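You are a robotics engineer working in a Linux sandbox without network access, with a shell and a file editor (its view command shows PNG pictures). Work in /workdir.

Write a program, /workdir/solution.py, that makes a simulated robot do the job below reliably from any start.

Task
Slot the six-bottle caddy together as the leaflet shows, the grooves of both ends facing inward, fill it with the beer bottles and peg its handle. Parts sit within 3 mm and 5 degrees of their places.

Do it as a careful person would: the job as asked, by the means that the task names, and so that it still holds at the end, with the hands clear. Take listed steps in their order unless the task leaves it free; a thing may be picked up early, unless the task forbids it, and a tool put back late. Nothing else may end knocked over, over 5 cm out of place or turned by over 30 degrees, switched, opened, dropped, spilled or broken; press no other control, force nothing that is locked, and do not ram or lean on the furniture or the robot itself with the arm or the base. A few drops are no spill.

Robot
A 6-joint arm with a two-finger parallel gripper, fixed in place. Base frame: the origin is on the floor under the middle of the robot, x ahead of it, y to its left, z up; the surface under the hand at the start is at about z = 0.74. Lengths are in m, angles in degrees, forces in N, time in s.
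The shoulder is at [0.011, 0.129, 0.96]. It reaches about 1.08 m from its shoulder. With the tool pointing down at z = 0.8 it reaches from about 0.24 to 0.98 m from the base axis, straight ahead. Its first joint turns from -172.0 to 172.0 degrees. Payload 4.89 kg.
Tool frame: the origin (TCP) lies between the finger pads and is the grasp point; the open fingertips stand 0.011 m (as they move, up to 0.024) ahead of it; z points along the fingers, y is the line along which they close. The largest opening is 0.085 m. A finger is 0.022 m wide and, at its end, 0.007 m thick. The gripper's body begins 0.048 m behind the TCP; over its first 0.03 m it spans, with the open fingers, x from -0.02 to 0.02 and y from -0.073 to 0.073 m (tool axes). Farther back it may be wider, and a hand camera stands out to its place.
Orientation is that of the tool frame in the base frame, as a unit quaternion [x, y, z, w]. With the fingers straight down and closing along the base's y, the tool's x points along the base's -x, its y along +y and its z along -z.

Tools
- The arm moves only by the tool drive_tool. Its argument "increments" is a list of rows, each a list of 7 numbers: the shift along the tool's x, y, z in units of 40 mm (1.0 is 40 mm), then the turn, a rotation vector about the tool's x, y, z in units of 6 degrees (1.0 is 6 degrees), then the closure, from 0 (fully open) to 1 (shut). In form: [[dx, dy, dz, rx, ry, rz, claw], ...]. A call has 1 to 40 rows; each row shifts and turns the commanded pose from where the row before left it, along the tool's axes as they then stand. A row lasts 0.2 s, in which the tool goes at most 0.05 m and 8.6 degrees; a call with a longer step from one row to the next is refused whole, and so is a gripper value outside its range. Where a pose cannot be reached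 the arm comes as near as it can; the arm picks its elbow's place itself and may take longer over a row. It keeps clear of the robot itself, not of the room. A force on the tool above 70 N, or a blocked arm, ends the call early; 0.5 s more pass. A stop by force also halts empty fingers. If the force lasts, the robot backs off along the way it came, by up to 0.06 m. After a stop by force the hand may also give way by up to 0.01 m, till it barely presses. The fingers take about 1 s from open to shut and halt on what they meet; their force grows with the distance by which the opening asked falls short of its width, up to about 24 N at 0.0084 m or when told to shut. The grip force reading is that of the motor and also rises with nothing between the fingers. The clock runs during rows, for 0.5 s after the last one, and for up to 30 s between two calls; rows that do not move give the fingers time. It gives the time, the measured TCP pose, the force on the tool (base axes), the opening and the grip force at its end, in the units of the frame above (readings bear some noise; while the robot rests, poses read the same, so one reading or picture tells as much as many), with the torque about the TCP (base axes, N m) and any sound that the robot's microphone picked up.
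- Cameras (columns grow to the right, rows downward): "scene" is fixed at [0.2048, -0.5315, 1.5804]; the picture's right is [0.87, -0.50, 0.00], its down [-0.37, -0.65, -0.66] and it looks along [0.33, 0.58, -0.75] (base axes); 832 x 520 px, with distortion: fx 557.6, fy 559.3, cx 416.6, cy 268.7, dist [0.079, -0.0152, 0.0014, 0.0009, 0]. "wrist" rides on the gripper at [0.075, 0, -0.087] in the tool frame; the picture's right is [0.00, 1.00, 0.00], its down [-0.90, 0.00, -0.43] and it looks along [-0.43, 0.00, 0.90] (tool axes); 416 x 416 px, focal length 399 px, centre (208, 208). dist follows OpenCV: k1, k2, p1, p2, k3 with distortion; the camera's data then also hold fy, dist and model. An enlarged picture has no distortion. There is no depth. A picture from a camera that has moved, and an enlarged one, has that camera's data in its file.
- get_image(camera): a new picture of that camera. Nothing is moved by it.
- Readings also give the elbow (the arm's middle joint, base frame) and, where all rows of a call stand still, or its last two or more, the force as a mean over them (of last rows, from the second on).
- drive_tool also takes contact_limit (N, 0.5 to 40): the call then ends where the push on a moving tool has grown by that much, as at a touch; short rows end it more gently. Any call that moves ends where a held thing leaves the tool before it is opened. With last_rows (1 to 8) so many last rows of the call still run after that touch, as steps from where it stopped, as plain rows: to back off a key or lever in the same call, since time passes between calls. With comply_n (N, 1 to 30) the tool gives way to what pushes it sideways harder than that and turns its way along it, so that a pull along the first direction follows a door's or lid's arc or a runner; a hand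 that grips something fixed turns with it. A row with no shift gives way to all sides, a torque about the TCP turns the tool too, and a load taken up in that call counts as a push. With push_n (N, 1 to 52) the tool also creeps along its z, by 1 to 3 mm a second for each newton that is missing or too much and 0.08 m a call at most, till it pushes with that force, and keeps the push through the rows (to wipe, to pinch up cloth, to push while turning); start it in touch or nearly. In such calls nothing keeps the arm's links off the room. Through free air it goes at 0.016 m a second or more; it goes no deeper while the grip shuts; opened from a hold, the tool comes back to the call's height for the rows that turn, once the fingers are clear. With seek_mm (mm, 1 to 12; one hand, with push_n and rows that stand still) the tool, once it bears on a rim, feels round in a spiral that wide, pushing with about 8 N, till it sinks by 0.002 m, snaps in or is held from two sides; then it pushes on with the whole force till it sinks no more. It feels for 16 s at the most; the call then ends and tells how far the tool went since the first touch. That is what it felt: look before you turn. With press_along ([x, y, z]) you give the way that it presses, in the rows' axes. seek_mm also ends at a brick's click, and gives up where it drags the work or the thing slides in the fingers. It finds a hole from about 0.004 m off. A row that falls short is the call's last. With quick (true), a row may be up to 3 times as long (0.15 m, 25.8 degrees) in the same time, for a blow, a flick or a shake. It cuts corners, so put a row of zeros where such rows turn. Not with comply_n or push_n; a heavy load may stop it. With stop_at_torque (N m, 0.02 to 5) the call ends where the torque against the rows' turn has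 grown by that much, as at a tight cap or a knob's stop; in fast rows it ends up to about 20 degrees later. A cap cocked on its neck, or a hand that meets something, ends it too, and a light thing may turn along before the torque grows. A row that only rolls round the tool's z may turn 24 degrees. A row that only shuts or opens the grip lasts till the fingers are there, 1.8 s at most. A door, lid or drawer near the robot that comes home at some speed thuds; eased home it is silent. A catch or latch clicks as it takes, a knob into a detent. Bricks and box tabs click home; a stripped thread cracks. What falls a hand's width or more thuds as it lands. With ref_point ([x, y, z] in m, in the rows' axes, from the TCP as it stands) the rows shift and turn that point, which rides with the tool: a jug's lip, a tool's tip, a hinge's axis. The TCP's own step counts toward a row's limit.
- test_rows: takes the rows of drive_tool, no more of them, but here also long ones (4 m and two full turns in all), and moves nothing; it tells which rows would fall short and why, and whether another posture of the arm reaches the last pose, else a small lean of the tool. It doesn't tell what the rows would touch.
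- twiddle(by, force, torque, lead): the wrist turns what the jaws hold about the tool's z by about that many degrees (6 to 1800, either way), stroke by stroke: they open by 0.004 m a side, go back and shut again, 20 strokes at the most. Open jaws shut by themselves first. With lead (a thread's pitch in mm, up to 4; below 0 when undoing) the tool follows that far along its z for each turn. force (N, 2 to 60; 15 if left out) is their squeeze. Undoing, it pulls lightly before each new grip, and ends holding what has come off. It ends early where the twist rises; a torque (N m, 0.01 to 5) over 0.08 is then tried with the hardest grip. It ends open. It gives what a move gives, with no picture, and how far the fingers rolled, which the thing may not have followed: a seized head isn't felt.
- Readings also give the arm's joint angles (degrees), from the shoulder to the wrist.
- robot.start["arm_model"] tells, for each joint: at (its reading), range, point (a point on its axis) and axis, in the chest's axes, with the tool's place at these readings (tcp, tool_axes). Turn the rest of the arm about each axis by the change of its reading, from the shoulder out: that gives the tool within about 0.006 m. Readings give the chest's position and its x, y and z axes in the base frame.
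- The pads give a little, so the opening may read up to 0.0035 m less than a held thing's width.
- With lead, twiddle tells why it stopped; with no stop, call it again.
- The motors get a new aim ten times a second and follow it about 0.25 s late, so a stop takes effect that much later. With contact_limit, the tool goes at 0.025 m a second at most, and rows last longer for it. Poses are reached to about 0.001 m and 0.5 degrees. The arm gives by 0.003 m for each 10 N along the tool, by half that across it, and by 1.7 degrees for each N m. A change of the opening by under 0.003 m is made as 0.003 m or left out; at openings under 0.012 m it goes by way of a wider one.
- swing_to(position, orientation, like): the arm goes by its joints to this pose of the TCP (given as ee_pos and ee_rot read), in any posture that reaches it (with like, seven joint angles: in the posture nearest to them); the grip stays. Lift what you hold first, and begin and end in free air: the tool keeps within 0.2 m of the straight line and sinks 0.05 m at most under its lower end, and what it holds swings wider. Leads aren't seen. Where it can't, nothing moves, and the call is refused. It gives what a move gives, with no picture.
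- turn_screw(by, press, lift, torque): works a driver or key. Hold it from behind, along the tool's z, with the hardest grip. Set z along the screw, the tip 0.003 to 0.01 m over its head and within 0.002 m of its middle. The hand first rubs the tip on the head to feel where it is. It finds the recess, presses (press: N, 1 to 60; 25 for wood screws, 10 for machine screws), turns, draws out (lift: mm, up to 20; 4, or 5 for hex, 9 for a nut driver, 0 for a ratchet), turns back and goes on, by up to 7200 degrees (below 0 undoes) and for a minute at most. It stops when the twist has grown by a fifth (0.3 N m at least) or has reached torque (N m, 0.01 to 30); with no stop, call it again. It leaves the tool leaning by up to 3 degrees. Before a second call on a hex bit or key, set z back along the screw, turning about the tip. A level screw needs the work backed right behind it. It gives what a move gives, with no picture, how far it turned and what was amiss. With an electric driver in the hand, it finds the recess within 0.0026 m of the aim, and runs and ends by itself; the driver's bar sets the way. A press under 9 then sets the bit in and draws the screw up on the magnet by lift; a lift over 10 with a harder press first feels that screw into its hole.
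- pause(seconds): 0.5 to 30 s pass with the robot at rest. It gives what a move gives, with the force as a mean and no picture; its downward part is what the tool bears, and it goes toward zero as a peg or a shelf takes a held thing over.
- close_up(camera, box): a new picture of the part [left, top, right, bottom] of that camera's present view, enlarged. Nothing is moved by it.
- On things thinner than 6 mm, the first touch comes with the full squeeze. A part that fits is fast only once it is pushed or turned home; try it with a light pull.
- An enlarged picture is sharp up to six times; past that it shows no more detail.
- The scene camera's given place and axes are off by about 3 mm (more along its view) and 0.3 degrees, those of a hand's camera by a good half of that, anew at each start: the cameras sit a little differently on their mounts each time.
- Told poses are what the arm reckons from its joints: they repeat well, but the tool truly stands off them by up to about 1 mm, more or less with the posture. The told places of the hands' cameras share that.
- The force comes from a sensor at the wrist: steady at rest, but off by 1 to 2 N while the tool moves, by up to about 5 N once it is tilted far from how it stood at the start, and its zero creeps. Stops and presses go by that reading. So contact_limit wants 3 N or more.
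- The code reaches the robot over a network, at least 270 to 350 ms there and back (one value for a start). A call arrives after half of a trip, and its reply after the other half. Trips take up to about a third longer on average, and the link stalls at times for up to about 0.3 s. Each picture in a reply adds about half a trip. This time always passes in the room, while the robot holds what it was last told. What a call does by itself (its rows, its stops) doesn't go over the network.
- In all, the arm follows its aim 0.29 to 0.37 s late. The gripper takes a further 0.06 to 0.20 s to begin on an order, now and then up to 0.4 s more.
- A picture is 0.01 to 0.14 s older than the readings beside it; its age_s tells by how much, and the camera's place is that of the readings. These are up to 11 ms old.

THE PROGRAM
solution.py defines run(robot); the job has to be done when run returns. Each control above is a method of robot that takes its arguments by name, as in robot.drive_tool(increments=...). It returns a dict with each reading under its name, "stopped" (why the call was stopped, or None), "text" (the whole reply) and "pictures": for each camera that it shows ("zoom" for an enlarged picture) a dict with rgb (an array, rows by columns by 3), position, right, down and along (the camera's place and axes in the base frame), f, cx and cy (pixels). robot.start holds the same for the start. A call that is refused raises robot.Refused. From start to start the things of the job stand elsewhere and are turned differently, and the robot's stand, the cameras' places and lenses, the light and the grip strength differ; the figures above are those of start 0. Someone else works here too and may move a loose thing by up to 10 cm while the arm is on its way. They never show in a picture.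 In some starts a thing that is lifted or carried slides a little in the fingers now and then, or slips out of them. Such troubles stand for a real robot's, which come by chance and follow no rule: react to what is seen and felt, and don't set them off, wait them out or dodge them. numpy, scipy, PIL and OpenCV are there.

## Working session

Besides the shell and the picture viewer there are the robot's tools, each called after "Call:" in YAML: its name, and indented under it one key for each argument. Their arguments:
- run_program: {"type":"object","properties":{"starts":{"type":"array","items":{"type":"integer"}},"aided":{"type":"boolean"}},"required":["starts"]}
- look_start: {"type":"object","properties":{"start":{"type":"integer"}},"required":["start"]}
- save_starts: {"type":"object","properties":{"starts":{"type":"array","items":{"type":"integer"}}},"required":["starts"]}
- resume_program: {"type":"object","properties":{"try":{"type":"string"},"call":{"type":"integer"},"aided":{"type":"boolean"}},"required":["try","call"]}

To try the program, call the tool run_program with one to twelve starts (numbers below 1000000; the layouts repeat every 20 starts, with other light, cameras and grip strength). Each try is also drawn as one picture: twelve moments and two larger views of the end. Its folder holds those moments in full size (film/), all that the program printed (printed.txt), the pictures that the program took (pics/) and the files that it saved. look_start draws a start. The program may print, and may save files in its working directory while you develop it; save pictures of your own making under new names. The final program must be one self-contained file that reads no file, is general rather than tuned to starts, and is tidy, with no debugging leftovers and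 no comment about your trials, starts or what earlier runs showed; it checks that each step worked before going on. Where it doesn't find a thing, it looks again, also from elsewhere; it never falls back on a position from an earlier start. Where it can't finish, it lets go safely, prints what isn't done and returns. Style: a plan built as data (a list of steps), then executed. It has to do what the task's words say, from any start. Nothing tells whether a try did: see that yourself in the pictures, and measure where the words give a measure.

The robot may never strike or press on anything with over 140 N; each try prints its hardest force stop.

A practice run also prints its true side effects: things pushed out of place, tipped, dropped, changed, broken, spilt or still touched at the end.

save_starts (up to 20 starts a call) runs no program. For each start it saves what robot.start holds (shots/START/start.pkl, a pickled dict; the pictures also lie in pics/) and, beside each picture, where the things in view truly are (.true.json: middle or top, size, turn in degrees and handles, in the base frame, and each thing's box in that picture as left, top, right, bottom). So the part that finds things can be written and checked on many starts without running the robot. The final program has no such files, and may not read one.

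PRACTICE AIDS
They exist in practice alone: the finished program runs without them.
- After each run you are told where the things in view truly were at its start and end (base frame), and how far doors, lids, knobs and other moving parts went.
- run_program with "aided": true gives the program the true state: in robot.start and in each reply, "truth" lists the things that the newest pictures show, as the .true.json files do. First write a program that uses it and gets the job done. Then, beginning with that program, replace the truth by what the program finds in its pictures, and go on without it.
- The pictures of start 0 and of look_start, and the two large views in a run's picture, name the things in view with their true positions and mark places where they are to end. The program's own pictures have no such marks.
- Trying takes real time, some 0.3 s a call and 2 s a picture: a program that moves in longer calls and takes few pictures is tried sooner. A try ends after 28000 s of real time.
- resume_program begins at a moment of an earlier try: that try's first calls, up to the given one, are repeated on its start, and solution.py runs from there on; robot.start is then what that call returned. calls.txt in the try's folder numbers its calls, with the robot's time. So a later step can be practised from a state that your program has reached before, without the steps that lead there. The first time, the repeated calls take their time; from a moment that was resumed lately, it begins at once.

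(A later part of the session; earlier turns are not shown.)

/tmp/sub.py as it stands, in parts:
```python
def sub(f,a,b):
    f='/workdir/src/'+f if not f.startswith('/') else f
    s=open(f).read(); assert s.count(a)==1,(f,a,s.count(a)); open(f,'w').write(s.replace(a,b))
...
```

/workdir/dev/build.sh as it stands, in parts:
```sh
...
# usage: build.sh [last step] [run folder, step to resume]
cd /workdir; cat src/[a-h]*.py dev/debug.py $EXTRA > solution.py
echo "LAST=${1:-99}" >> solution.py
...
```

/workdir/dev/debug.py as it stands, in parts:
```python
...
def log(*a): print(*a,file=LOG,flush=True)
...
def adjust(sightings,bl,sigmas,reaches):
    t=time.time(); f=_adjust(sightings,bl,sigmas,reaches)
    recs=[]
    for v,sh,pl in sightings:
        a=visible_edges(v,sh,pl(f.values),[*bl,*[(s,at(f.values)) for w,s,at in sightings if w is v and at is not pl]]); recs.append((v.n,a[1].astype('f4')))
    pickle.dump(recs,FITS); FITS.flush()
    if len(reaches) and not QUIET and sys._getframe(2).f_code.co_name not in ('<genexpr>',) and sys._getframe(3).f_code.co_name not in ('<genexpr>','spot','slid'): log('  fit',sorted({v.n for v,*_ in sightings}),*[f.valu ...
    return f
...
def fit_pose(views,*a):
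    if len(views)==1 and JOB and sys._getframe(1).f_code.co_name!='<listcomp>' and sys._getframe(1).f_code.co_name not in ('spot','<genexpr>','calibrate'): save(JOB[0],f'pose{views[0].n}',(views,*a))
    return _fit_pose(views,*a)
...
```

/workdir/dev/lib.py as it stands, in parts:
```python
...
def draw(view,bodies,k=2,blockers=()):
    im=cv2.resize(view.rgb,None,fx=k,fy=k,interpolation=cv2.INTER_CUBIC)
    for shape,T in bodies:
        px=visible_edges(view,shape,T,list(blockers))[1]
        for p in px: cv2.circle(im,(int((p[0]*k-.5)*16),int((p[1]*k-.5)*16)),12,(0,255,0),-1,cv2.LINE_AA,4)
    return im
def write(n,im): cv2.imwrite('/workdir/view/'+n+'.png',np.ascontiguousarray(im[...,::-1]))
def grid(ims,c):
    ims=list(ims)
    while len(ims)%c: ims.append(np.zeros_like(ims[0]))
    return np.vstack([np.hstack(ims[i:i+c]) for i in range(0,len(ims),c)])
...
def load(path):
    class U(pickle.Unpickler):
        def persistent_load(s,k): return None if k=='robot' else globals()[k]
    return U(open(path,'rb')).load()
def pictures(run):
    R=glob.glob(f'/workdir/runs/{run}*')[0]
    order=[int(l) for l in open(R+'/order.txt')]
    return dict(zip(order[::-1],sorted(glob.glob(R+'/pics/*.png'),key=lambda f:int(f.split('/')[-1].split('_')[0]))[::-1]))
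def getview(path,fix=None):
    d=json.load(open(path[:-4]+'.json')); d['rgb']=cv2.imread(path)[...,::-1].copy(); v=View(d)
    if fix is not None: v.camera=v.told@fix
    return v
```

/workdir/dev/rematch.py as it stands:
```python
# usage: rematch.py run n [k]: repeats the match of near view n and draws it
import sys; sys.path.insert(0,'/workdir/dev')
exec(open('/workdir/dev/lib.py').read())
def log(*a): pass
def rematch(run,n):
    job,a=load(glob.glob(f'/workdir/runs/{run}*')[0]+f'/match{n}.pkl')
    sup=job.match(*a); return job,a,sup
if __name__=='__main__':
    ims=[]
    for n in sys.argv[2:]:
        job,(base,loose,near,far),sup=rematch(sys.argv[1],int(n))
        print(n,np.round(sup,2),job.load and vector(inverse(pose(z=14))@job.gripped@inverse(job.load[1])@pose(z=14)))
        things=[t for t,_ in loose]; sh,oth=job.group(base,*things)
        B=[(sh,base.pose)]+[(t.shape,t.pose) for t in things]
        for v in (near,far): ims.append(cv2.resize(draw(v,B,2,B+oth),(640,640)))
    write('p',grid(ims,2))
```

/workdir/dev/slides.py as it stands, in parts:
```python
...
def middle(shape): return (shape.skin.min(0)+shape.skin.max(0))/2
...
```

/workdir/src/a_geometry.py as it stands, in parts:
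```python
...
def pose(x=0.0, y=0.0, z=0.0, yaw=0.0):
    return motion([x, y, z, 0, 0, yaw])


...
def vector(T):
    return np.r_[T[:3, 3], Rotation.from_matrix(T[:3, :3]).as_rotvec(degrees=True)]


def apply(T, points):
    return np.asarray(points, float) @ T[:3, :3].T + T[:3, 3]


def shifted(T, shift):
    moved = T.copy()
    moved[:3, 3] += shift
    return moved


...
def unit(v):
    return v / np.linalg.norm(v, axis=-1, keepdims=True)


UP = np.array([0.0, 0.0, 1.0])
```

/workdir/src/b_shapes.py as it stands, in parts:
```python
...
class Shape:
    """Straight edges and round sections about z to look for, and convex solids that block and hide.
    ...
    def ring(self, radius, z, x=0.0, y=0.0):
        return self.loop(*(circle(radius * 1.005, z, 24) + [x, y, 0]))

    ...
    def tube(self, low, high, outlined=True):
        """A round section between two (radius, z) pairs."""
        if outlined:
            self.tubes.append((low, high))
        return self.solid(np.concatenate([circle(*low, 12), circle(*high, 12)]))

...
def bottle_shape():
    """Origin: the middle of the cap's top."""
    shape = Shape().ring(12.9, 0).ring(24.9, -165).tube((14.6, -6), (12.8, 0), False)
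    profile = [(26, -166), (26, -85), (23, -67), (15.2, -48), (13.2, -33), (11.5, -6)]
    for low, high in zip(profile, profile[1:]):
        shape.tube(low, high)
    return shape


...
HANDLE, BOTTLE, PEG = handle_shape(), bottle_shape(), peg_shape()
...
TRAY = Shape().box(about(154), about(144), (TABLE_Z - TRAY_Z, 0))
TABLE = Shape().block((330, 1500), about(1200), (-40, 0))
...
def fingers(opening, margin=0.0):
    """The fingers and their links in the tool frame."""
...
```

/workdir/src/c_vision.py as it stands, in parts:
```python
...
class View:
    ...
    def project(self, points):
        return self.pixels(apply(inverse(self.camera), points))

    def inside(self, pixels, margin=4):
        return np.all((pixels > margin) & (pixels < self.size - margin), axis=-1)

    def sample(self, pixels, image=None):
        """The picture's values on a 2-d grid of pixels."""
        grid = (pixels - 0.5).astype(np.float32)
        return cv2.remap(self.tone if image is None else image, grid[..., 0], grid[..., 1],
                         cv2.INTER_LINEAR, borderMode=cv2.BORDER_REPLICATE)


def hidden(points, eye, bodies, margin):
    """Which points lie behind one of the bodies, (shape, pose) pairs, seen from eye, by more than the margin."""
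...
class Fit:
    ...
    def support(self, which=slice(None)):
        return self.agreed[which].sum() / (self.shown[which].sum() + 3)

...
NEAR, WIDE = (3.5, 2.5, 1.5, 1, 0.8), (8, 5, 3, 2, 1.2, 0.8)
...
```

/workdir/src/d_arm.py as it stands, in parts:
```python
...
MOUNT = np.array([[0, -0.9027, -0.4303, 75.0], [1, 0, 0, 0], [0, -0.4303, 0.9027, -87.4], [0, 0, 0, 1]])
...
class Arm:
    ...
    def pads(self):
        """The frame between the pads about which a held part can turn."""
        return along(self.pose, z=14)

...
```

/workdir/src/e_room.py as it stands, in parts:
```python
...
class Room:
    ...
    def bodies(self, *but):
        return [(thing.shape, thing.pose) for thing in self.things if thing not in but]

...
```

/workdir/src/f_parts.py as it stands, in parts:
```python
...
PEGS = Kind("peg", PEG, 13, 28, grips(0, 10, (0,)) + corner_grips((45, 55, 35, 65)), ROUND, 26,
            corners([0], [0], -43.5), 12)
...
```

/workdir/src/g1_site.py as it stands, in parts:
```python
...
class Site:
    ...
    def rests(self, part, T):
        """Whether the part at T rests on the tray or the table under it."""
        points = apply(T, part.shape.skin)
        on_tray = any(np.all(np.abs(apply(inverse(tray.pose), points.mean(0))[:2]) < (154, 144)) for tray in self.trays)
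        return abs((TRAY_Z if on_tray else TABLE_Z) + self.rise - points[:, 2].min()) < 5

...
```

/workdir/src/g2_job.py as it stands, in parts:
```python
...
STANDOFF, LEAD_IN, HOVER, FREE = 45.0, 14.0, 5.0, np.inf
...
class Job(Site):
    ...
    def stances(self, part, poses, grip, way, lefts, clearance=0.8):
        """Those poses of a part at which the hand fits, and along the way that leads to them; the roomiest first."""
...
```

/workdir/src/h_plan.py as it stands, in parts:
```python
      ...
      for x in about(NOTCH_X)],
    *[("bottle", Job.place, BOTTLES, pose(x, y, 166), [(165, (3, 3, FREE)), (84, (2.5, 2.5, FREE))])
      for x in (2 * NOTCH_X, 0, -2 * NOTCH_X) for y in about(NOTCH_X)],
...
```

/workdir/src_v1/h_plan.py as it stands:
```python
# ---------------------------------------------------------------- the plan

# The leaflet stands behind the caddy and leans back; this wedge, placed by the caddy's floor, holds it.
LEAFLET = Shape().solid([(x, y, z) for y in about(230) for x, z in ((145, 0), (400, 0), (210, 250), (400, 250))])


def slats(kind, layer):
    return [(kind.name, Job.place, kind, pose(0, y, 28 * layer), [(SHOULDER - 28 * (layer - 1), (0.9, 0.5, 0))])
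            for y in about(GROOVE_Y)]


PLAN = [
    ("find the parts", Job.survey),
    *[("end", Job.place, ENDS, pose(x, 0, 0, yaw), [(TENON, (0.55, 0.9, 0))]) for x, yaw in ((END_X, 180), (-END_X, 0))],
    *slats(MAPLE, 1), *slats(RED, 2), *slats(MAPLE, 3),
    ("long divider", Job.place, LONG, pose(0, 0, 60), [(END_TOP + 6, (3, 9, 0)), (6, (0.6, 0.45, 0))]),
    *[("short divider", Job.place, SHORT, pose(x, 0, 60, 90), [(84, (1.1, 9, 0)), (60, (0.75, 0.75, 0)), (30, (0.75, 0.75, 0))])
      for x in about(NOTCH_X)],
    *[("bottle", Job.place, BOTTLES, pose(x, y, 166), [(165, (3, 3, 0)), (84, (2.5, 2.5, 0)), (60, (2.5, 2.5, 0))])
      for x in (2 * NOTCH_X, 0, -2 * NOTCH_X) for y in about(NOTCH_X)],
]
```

View /workdir/view/p.png

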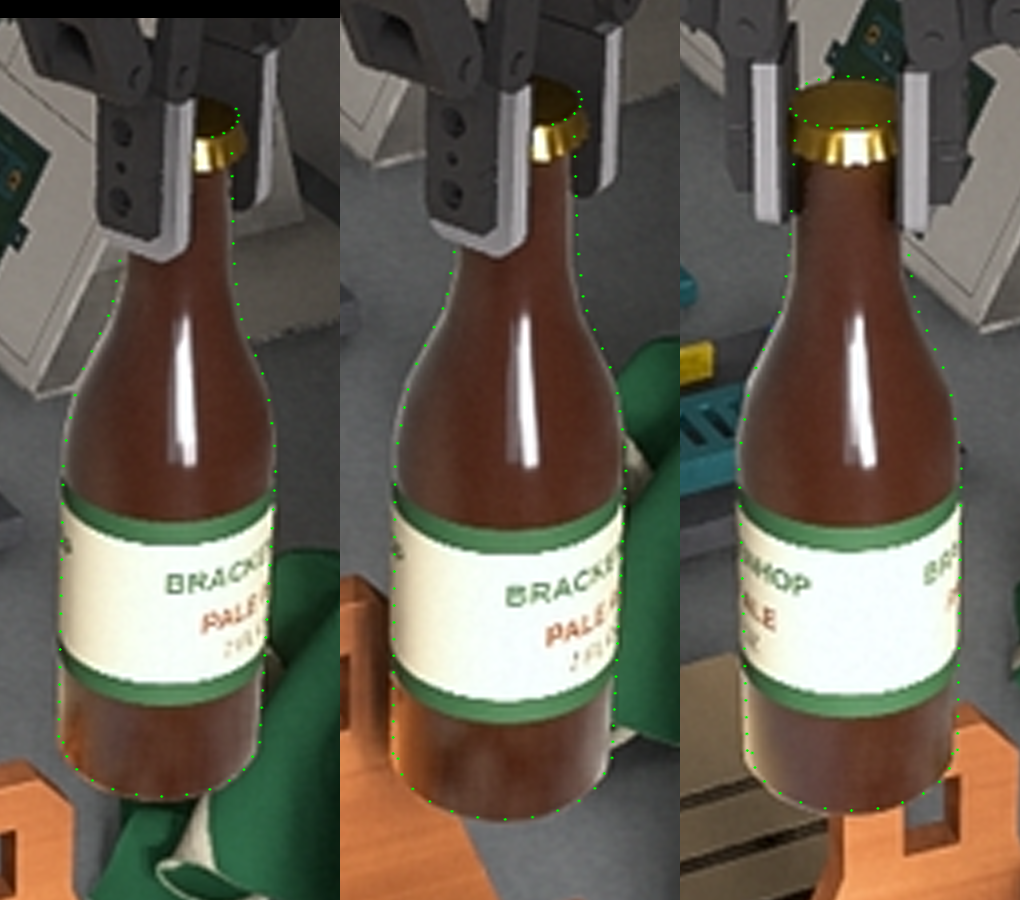

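```bash
cd /workdir && cat > /tmp/t.py <<'E'
exec(open('/workdir/dev/rematch.py').read().split("if __name__")[0])
def mk(ring,z):
    shape = Shape().ring(12.9, 0).ring(ring, z).tube((14.6, -6), (12.8, 0), False)
    profile = [(26, -166), (26, -85), (23, -67), (15.2, -48), (13.2, -33), (11.5, -6)]
    for low, high in zip(profile, profile[1:]): shape.tube(low, high)
    return shape
for a in [(24.9,-165),(25.7,-164),(25.8,-163.5),(25.9,-163),(26,-162.5)]:
    BOTTLE.__dict__.update(mk(*a).__dict__); out=[]
    for n in (356,360,365,440,468,495,552,607):
        job,(_,_,near,far),sup=rematch('028',n); T=job.arm.pose@job.gripped
        f=fit_pose([far],BOTTLE,T,(1,.8,2,.2,2,.2),job.room.bodies(job.load[0]),NEAR,job.arm.pads())
        out.append([*vector(inverse(pose(z=14))@job.gripped@inverse(job.load[1])@pose(z=14))[[0,2,4]],sup[0],f.support(),f.values[2]])
    print(a,np.mean(out,0),np.array(out)[:,2])
E
python3 /tmp/t.py
```

```text
(24.9, -165) [-0.16  0.09 -0.75  0.78  0.8   0.32] [-0.69 -0.72 -0.65 -0.83 -0.66 -0.96 -0.7  -0.78]
(25.7, -164) [-0.06  0.03 -0.55  0.78  0.81  0.19] [-0.48 -0.45 -0.66 -0.59 -0.45 -0.73 -0.47 -0.55]
(25.8, -163.5) [-0.06  0.04 -0.54  0.78  0.81  0.31] [-0.46 -0.44 -0.64 -0.59 -0.44 -0.72 -0.46 -0.54]
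(25.9, -163) [-0.05  0.02 -0.53  0.78  0.8   0.37] [-0.46 -0.44 -0.62 -0.59 -0.43 -0.72 -0.46 -0.55]
(26, -162.5) [-0.04  0.02 -0.52  0.76  0.81  0.51] [-0.45 -0.42 -0.54 -0.58 -0.43 -0.71 -0.46 -0.55]
```

```bash
cd /workdir && cat > /tmp/t.py <<'E'
exec(open('/workdir/dev/rematch.py').read().split("if __name__")[0])
def mk(ring,z,r=26):
    shape = Shape().ring(12.9, 0).tube((14.6, -6), (12.8, 0), False)
    if ring: shape.ring(ring, z)
    profile = [(r, -166), (r, -85), (23, -67), (15.2, -48), (13.2, -33), (11.5, -6)]
    for low, high in zip(profile, profile[1:]): shape.tube(low, high)
    return shape
for a in [(0,0),(0,0,26.3),(26.3,-163,26.3),(26.7,-163,26.3),(27,-162,26.3)]:
    BOTTLE.__dict__.update(mk(*a).__dict__); out=[]
    for n in (356,360,365,440,468,495,552,607):
        job,(_,_,near,far),sup=rematch('028',n); T=job.arm.pose@job.gripped
        f=fit_pose([far],BOTTLE,T,(1,.8,2,.2,2,.2),job.room.bodies(job.load[0]),NEAR,job.arm.pads())
        out.append([*vector(inverse(pose(z=14))@job.gripped@inverse(job.load[1])@pose(z=14))[[0,2,4]],sup[0],f.support(),f.values[2]])
    print(a,np.mean(out,0),np.array(out)[:,2])
BOTTLE.__dict__.update(mk(26,-163).__dict__); ims=[]
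for n in (356,495):
    job,(_,_,near,far),sup=rematch('028',n); ims.append(draw(near,[(BOTTLE,job.arm.pose@job.gripped)],5)[450:1050,700:1380])
write('p',np.hstack(ims))
E
python3 /tmp/t.py
```

```text
(0, 0) [-0.11  0.06 -0.62  0.78  0.81  0.16] [-0.58 -0.26 -0.59 -1.02 -0.5  -1.01 -0.68 -0.35]
(0, 0, 26.3) [-0.05  0.02 -0.47  0.84  0.8   0.16] [-0.2  -0.27 -0.29 -0.79 -0.38 -0.85 -0.53 -0.46]
(26.3, -163, 26.3) [ 0.    0.   -0.36  0.81  0.8   0.27] [-0.3  -0.28 -0.29 -0.43 -0.28 -0.56 -0.31 -0.39]
(26.7, -163, 26.3) [ 0.05 -0.02 -0.22  0.8   0.8   0.27] [-0.17 -0.13 -0.2  -0.28 -0.14 -0.41 -0.17 -0.26]
(27, -162, 26.3) [ 0.07 -0.03 -0.19  0.78  0.79  0.29] [-0.13 -0.09 -0.26 -0.23 -0.09 -0.37 -0.12 -0.2 ]
```

View /workdir/view/p.png

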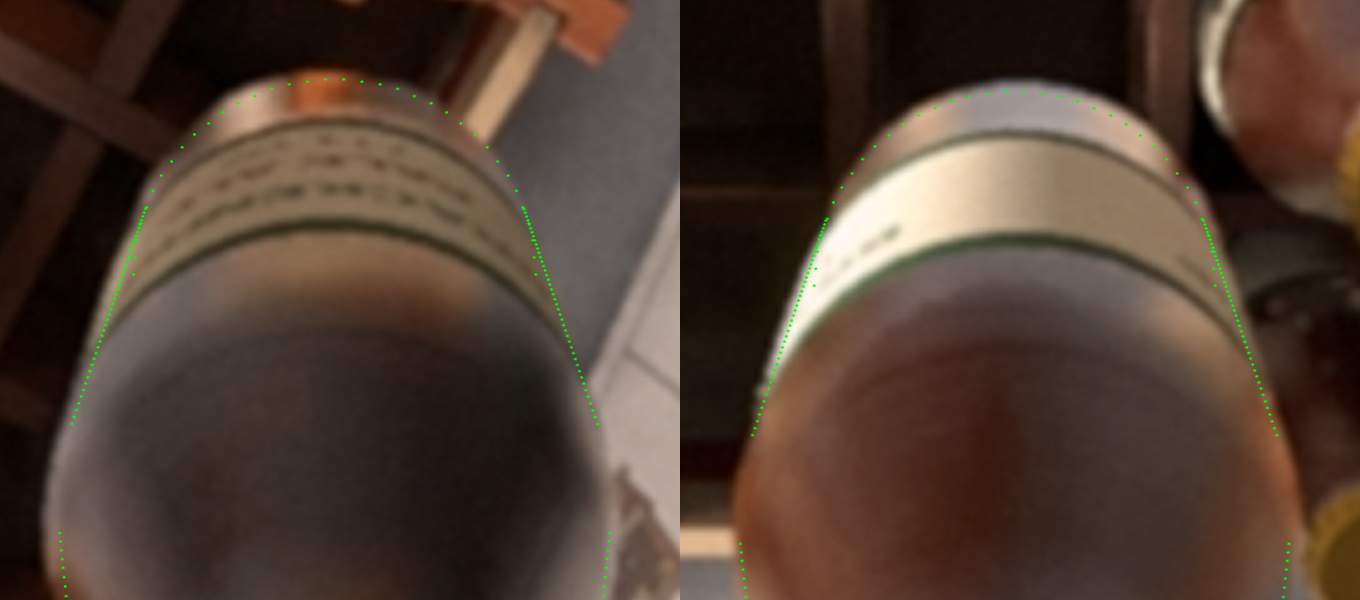

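```bash
cd /workdir && cat /tmp/sub.py && python3 - <<'E'
exec(open('/tmp/sub.py').read())
sub('src/b_shapes.py','''Shape().ring(12.9, 0).ring(24.9, -165).tube((14.6, -6), (12.8, 0), False)
    profile = [(26, -166), (26, -85), (23, -67),''','''Shape().ring(12.9, 0).ring(26.5, -163.5).tube((14.6, -6), (12.8, 0), False)
    profile = [(26.4, -166), (26.4, -85), (23.4, -67),''')
sub('src/h_plan.py','[(165, (3, 3, FREE)), (84, (2.5, 2.5, FREE))])','[(165, (3, 3, FREE)), (84, (2.5, 2.5, FREE)), (3, (1, 1, FREE))])')
sub('dev/debug.py',"    pickle.dump(recs,FITS); FITS.flush()","    if not any(sys._getframe(k).f_code.co_name=='slid' for k in (2,3)): pickle.dump(recs,FITS); FITS.flush()")
E
cat > /tmp/t.py <<'E'
exec(open('/workdir/dev/lib.py').read())
P=pictures('028')
ims=[cv2.resize(getview(P[n]).rgb,(416,416)) for n in (750,758,802,804,806,816,773,826,844)]
write('p',grid(ims,3))
E
python3 /tmp/t.py
```

```text
def sub(f,a,b):
    f='/workdir/src/'+f if not f.startswith('/') else f
    s=open(f).read(); assert s.count(a)==1,(f,a,s.count(a)); open(f,'w').write(s.replace(a,b))
def cut(f,a,b,new):
    f='/workdir/src/'+f
    s=open(f).read(); i=s.index(a); j=s.index(b,i) if b else len(s); open(f,'w').write(s[:i]+new+s[j:])Traceback (most recent call last):
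  File "<stdin>", line 2, in <module>
  File "<string>", line 3, in sub
FileNotFoundError: [Errno 2] No such file or directory: '/workdir/src/src/b_shapes.py'
```

View /workdir/view/p.png

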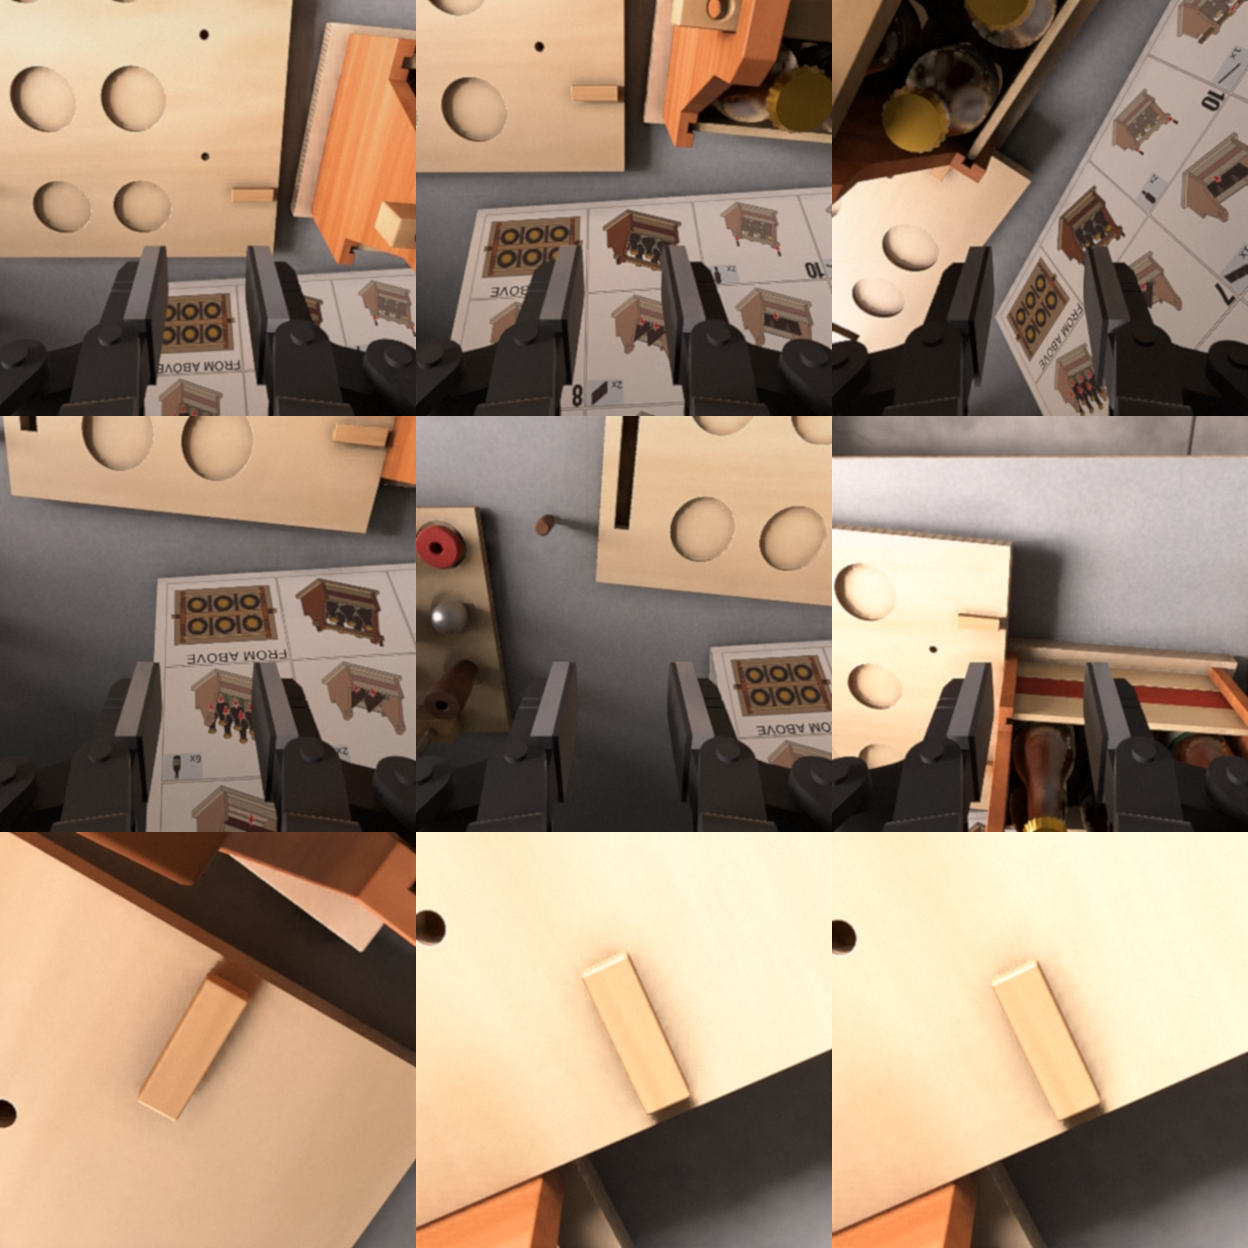

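```bash
cd /workdir && python3 - <<'E'
exec(open('/tmp/sub.py').read())
sub('b_shapes.py','''Shape().ring(12.9, 0).ring(24.9, -165).tube((14.6, -6), (12.8, 0), False)
    profile = [(26, -166), (26, -85), (23, -67),''','''Shape().ring(12.9, 0).ring(26.5, -163.5).tube((14.6, -6), (12.8, 0), False)
    profile = [(26.4, -166), (26.4, -85), (23.4, -67),''')
sub('h_plan.py','[(165, (3, 3, FREE)), (84, (2.5, 2.5, FREE))])','[(165, (3, 3, FREE)), (84, (2.5, 2.5, FREE)), (3, (1, 1, FREE))])')
sub('/workdir/dev/debug.py',"    pickle.dump(recs,FITS); FITS.flush()","    if not any(sys._getframe(k).f_code.co_name=='slid' for k in (2,3)): pickle.dump(recs,FITS); FITS.flush()")
E
ls shots shots/0 shots/0/pics | head -40; cat > /tmp/t.py <<'E'
exec(open('/workdir/dev/lib.py').read())
ims=[]
for s in range(20):
    im=cv2.imread(glob.glob(f'/workdir/shots/{s}/pics/*scene.png')[0])[...,::-1]
    tr=json.load(open(glob.glob(f'/workdir/shots/{s}/pics/*scene.true.json')[0]))
    tr=tr if isinstance(tr,list) else tr['things']
    im=np.ascontiguousarray(im)
    for t in tr:
        if 'peg' in t['name']:
            b=t['box']; cv2.rectangle(im,(int(b[0])-6,int(b[1])-6),(int(b[2])+6,int(b[3])+6),(255,0,255),1); print(s,t.get('centre'),t.get('tilt'),end='; ')
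    print()
    if s in (0,4,5,6,11,13,17,2): ims.append(cv2.resize(im,(666,416),interpolation=cv2.INTER_AREA))
write('p',grid(ims,2))
E
python3 /tmp/t.py
```

```text
shots:
0
1
10
11
12
13
14
15
16
17
18
19
2
3
4
5
6
7
8
9

shots/0:
pics
start.pkl

shots/0/pics:
000_scene.json
000_scene.png
000_scene.true.json
000_wrist.json
000_wrist.png
000_wrist.true.json
0 [0.591, -0.368, 0.762] 0; 
1 [0.672, -0.032, 0.766] 0; 1 [0.772, -0.032, 0.766] 0; 
2 [0.551, -0.148, 0.766] 0; 2 [0.65, -0.145, 0.766] 0; 
3 [0.572, -0.14, 0.766] 0; 3 [0.672, -0.137, 0.766] 0; 
4 [0.61, -0.356, 0.746] 90; 4 [0.776, -0.095, 0.766] 0; 
5 [0.631, -0.149, 0.766] 0; 5 [0.884, -0.269, 0.762] 0; 
6 [0.522, -0.082, 0.766] 0; 
7 [0.563, -0.045, 0.766] 0; 7 [0.663, -0.045, 0.766] 0; 
8 [0.637, -0.142, 0.766] 0; 8 [0.737, -0.142, 0.766] 0; 
9 [0.639, -0.036, 0.766] 0; 9 [0.739, -0.035, 0.766] 0; 
10 [0.609, -0.091, 0.766] 0; 10 [0.709, -0.093, 0.766] 0; 
11 [0.793, -0.413, 0.762] 0; 11 [0.596, -0.447, 0.746] 90; 
12 [0.628, -0.194, 0.766] 0; 12 [0.728, -0.191, 0.766] 0; 
13 [0.37, -0.1, 0.746] 90; 13 [0.622, -0.082, 0.766] 0; 
14 [0.585, -0.098, 0.766] 0; 14 [0.685, -0.095, 0.766] 0; 
15 [0.644, -0.144, 0.766] 0; 15 [0.744, -0.144, 0.766] 0; 
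16 [0.607, -0.042, 0.766] 0; 16 [0.707, -0.04, 0.766] 0; 
17 [0.74, -0.15, 0.762] 0; 17 [0.622, -0.032, 0.766] 0; 
18 [0.598, -0.154, 0.766] 0; 18 [0.697, -0.141, 0.766] 0; 
19 [0.545, -0.108, 0.766] 0; 19 [0.644, -0.094, 0.766] 0; 
```

View /workdir/view/p.png

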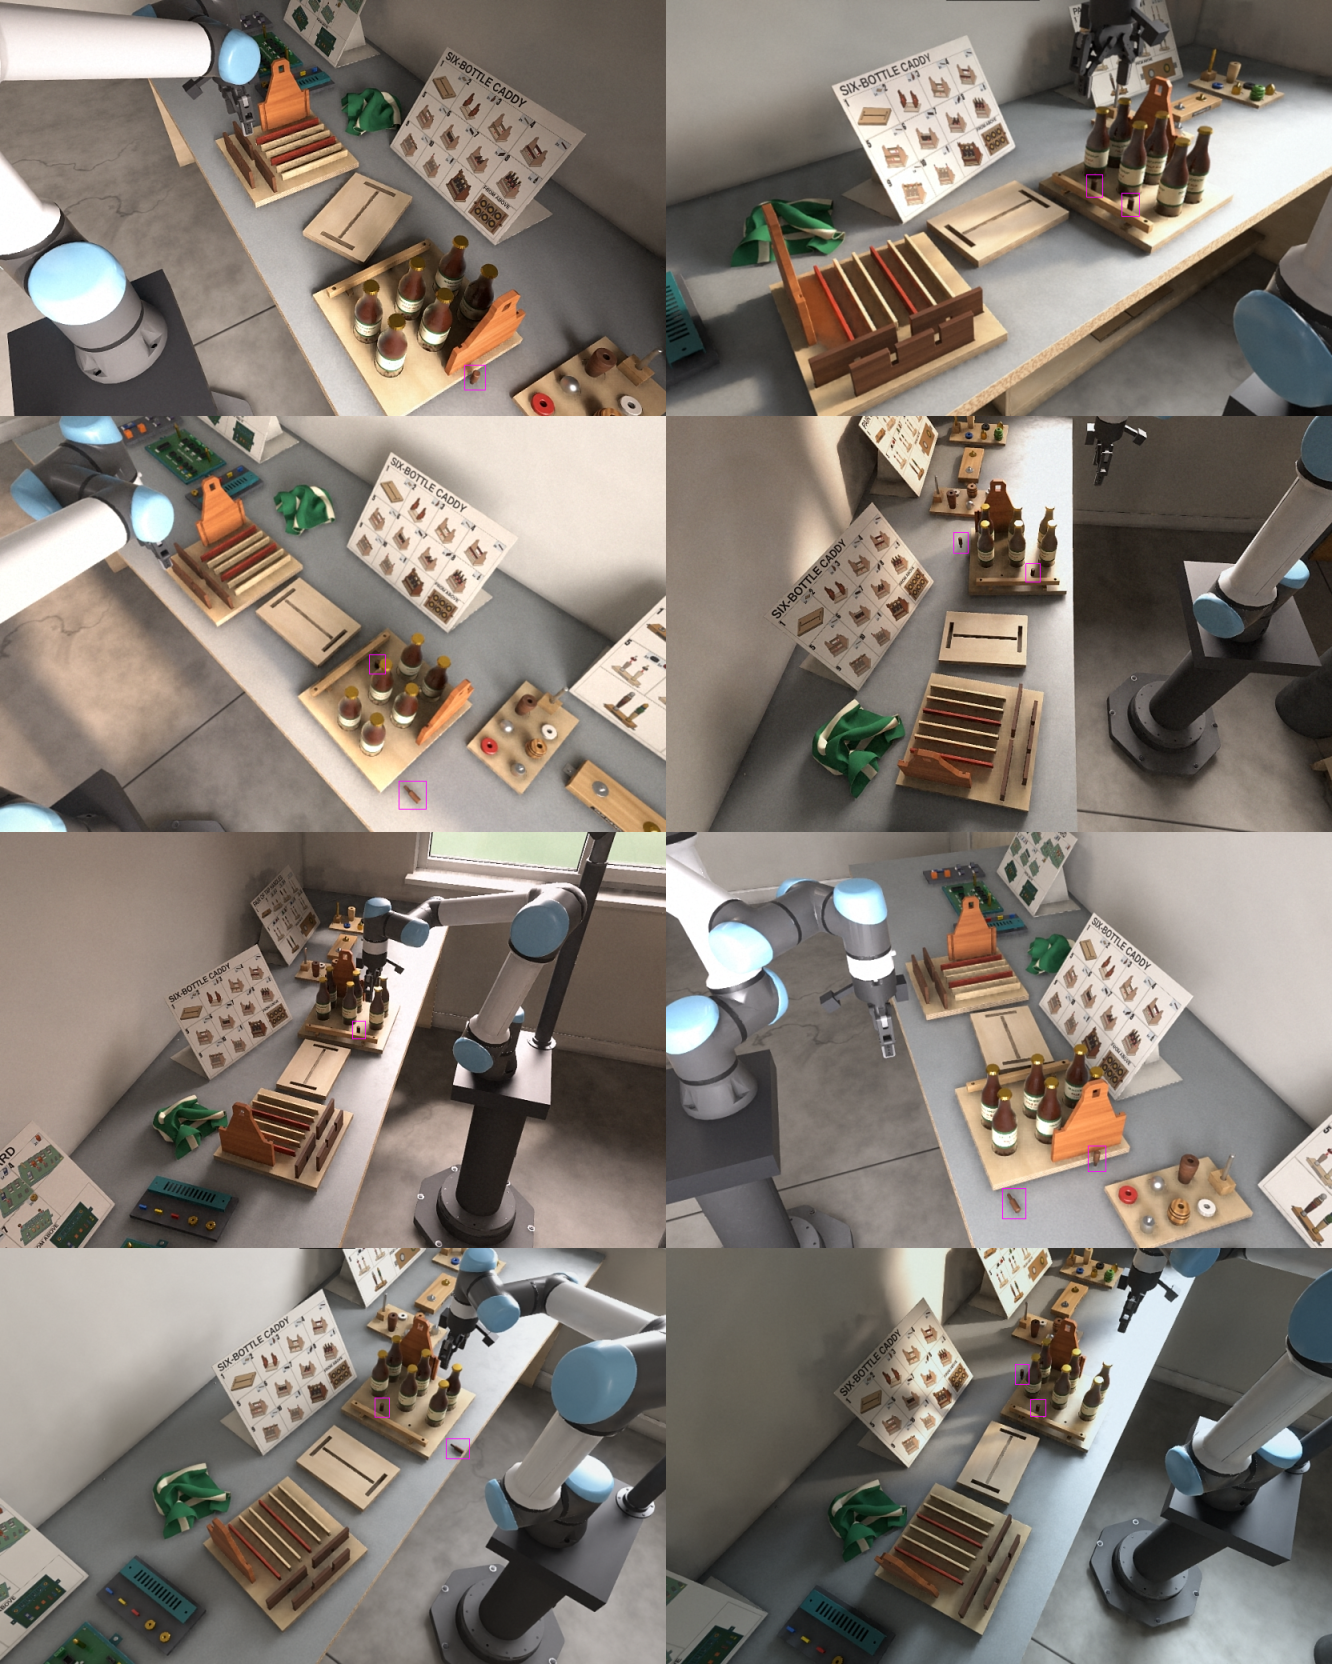

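```bash
cd /workdir && cat >> src/c_vision.py <<'E'


def reddish(view, distance):
    """The pixels of narrow things, about that far away, that are redder than what surrounds them."""
    red = cv2.GaussianBlur(np.log(view.tone[..., 0] / view.tone[..., 1]), (0, 0), 0.5 * view.f / distance)
    wide, narrow = (cv2.getStructuringElement(cv2.MORPH_ELLIPSE, (int(mm * view.f / distance) | 1,) * 2) for mm in (22, 4))
    return cv2.morphologyEx(np.uint8(cv2.morphologyEx(red, cv2.MORPH_TOPHAT, wide) > 0.075), cv2.MORPH_OPEN, narrow)


def rays(view, pixels):
    return unit(np.c_[(pixels - view.centre) / view.f, np.ones(len(pixels))]) @ view.camera[:3, :3].T


def overlap(view, mask, shape, T):
    """How well the shape at T and the mask's pixels round it cover each other, from 0 to 1."""
    eye, outline = view.camera[:3, 3], view.project(apply(T, shape.skin))
    margin = 0.3 * np.ptp(outline, axis=0).max()
    pixels = np.mgrid[0:1:40j, 0:1:40j].reshape(2, -1).T * (np.ptp(outline, axis=0) + 2 * margin) + outline.min(0) - margin
    covered = hidden(eye + 2000 * rays(view, pixels), eye, [(shape, T)], 0)
    marked = (view.sample(pixels[None], mask)[0] > 0) & view.inside(pixels)
    return (covered & marked).sum() / (covered | marked).sum()


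def spot_reddish(view, shape, stances, blockers):
    """The poses, out of the stances moved anywhere, at which a small reddish shape may be, the likeliest first."""
    eye, found = view.camera[:3, 3], []
    distance = (stances[0][2, 3] - eye[2]) / view.camera[2, 2]
    mask = reddish(view, distance)
    _, _, stats, centres = cv2.connectedComponentsWithStats(mask)
    areas = stats[:, cv2.CC_STAT_AREA] * (distance / view.f) ** 2
    for ray in rays(view, centres + 0.5)[(areas > 70) & (areas < 900)]:
        middles = [apply(T, shape.skin).mean(0) for T in stances]
        places = [eye + ray * (middle[2] - eye[2]) / ray[2] for middle in middles]
        if not hidden(np.array(places), eye, [*blockers, *view.blockers], 0).all():
            poses = [shifted(T, place - middle) for T, place, middle in zip(stances, places, middles)]
            found += sorted(((overlap(view, mask, shape, T), T) for T in poses), key=lambda pair: -pair[0])[:1]
    return found
E
cat > /tmp/t.py <<'E'
exec(open('/workdir/dev/lib.py').read())
P=pictures('028'); job,_=load('/workdir/runs/028_start31/state20.pkl'); ims=[]
st=[shifted(T,UP*740) for T in PEGS.rests()]
for n in (750,758,802,804,806,816,348,350,352):
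    v=getview(P[n],job.arm.hand_fix); t=time.time(); v.blockers=[(fingers(30,2.0),v.told@inverse(MOUNT))]
    f=spot_reddish(v,PEG,st,[b for b in job.room.bodies() if b[0] not in (PEG,TRAY,TABLE)])
    print(n,[(round(s,2),T[:3,3].round()) for s,T in f],round(time.time()-t,2))
    m=reddish(v,(740-v.camera[2,3])/v.camera[2,2]); im=draw(v,[(PEG,T) for s,T in f],1); im[cv2.morphologyEx(m,cv2.MORPH_GRADIENT,np.ones((2,2)))>0]=(255,0,255); ims.append(im)
write('p',grid(ims,3))
E
python3 /tmp/t.py
```

```text
750 [(np.float64(0.21), array([ 711., -338.,  784.])), (np.float64(0.27), array([ 715., -263.,  784.]))] 0.1
758 [(np.float64(0.35), array([ 809., -117.,  784.]))] 0.07
802 [(np.float64(0.3), array([ 777., -239.,  746.]))] 0.08
804 [(np.float64(0.25), array([ 793., -349.,  784.])), (np.float64(0.27), array([ 795., -229.,  784.]))] 0.1
806 [(np.float64(0.81), array([ 795., -415.,  784.])), (np.float64(0.37), array([ 823., -505.,  784.]))] 0.09
816 [(np.float64(0.48), array([ 596., -218.,  746.])), (np.float64(0.57), array([ 703., -234.,  746.]))] 0.12
348 [(np.float64(0.39), array([ 727., -328.,  784.])), (np.float64(0.31), array([ 826., -227.,  784.])), (np.float64(0.43), array([ 793., -392.,  746.])), (np.float64(0.33), array([ 831., -240.,  784.])), (np.float64(0.21), array([ 871., -183.,  784.])), (np.float64(0.21), array([ 877., -236.,  746.])), (np.float64(0.59), array([ 849., -248.,  784.])), (np.float64(0.44), array([ 825., -334.,  784.])), (np.float64(0.77), array([ 794., -417.,  784.])), (np.float64(0.6), array([ 852., -315.,  784.])), (np.float64(0.39), array([ 990., -223.,  746.])), (np.float64(0.42), array([ 880., -338.,  784.])), (np.float64(0.32), array([ 798., -509.,  746.]))] 0.52
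350 [(np.float64(0.4), array([ 727., -329.,  784.])), (np.float64(0.31), array([ 826., -227.,  784.])), (np.float64(0.52), array([ 788., -392.,  746.])), (np.float64(0.33), array([ 831., -241.,  784.])), (np.float64(0.21), array([ 871., -183.,  784.])), (np.float64(0.22), array([ 853., -205.,  746.])), (np.float64(0.58), array([ 849., -248.,  784.])), (np.float64(0.45), array([ 825., -334.,  784.])), (np.float64(0.77), array([ 794., -417.,  784.])), (np.float64(0.61), array([ 852., -315.,  784.])), (np.float64(0.38), array([ 990., -223.,  746.])), (np.float64(0.41), array([ 878., -340.,  784.])), (np.float64(0.32), array([ 836., -498.,  746.]))] 0.46
352 [(np.float64(0.07), array([ 699., -374.,  784.])), (np.float64(0.43), array([ 726., -331.,  784.])), (np.float64(0.31), array([ 839., -219.,  784.])), (np.float64(0.43), array([ 794., -393.,  746.])), (np.float64(0.22), array([ 842., -233.,  784.])), (np.float64(0.49), array([ 856., -251.,  746.])), (np.float64(0.22), array([ 891., -210.,  784.])), (np.float64(0.67), array([ 821., -337.,  746.])), (np.float64(0.76), array([ 794., -418.,  784.])), (np.float64(0.66), array([ 854., -307.,  746.])), (np.float64(0.23), array([ 992., -222.,  746.])), (np.float64(0.52), array([ 945., -355.,  746.]))] 0.47
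```

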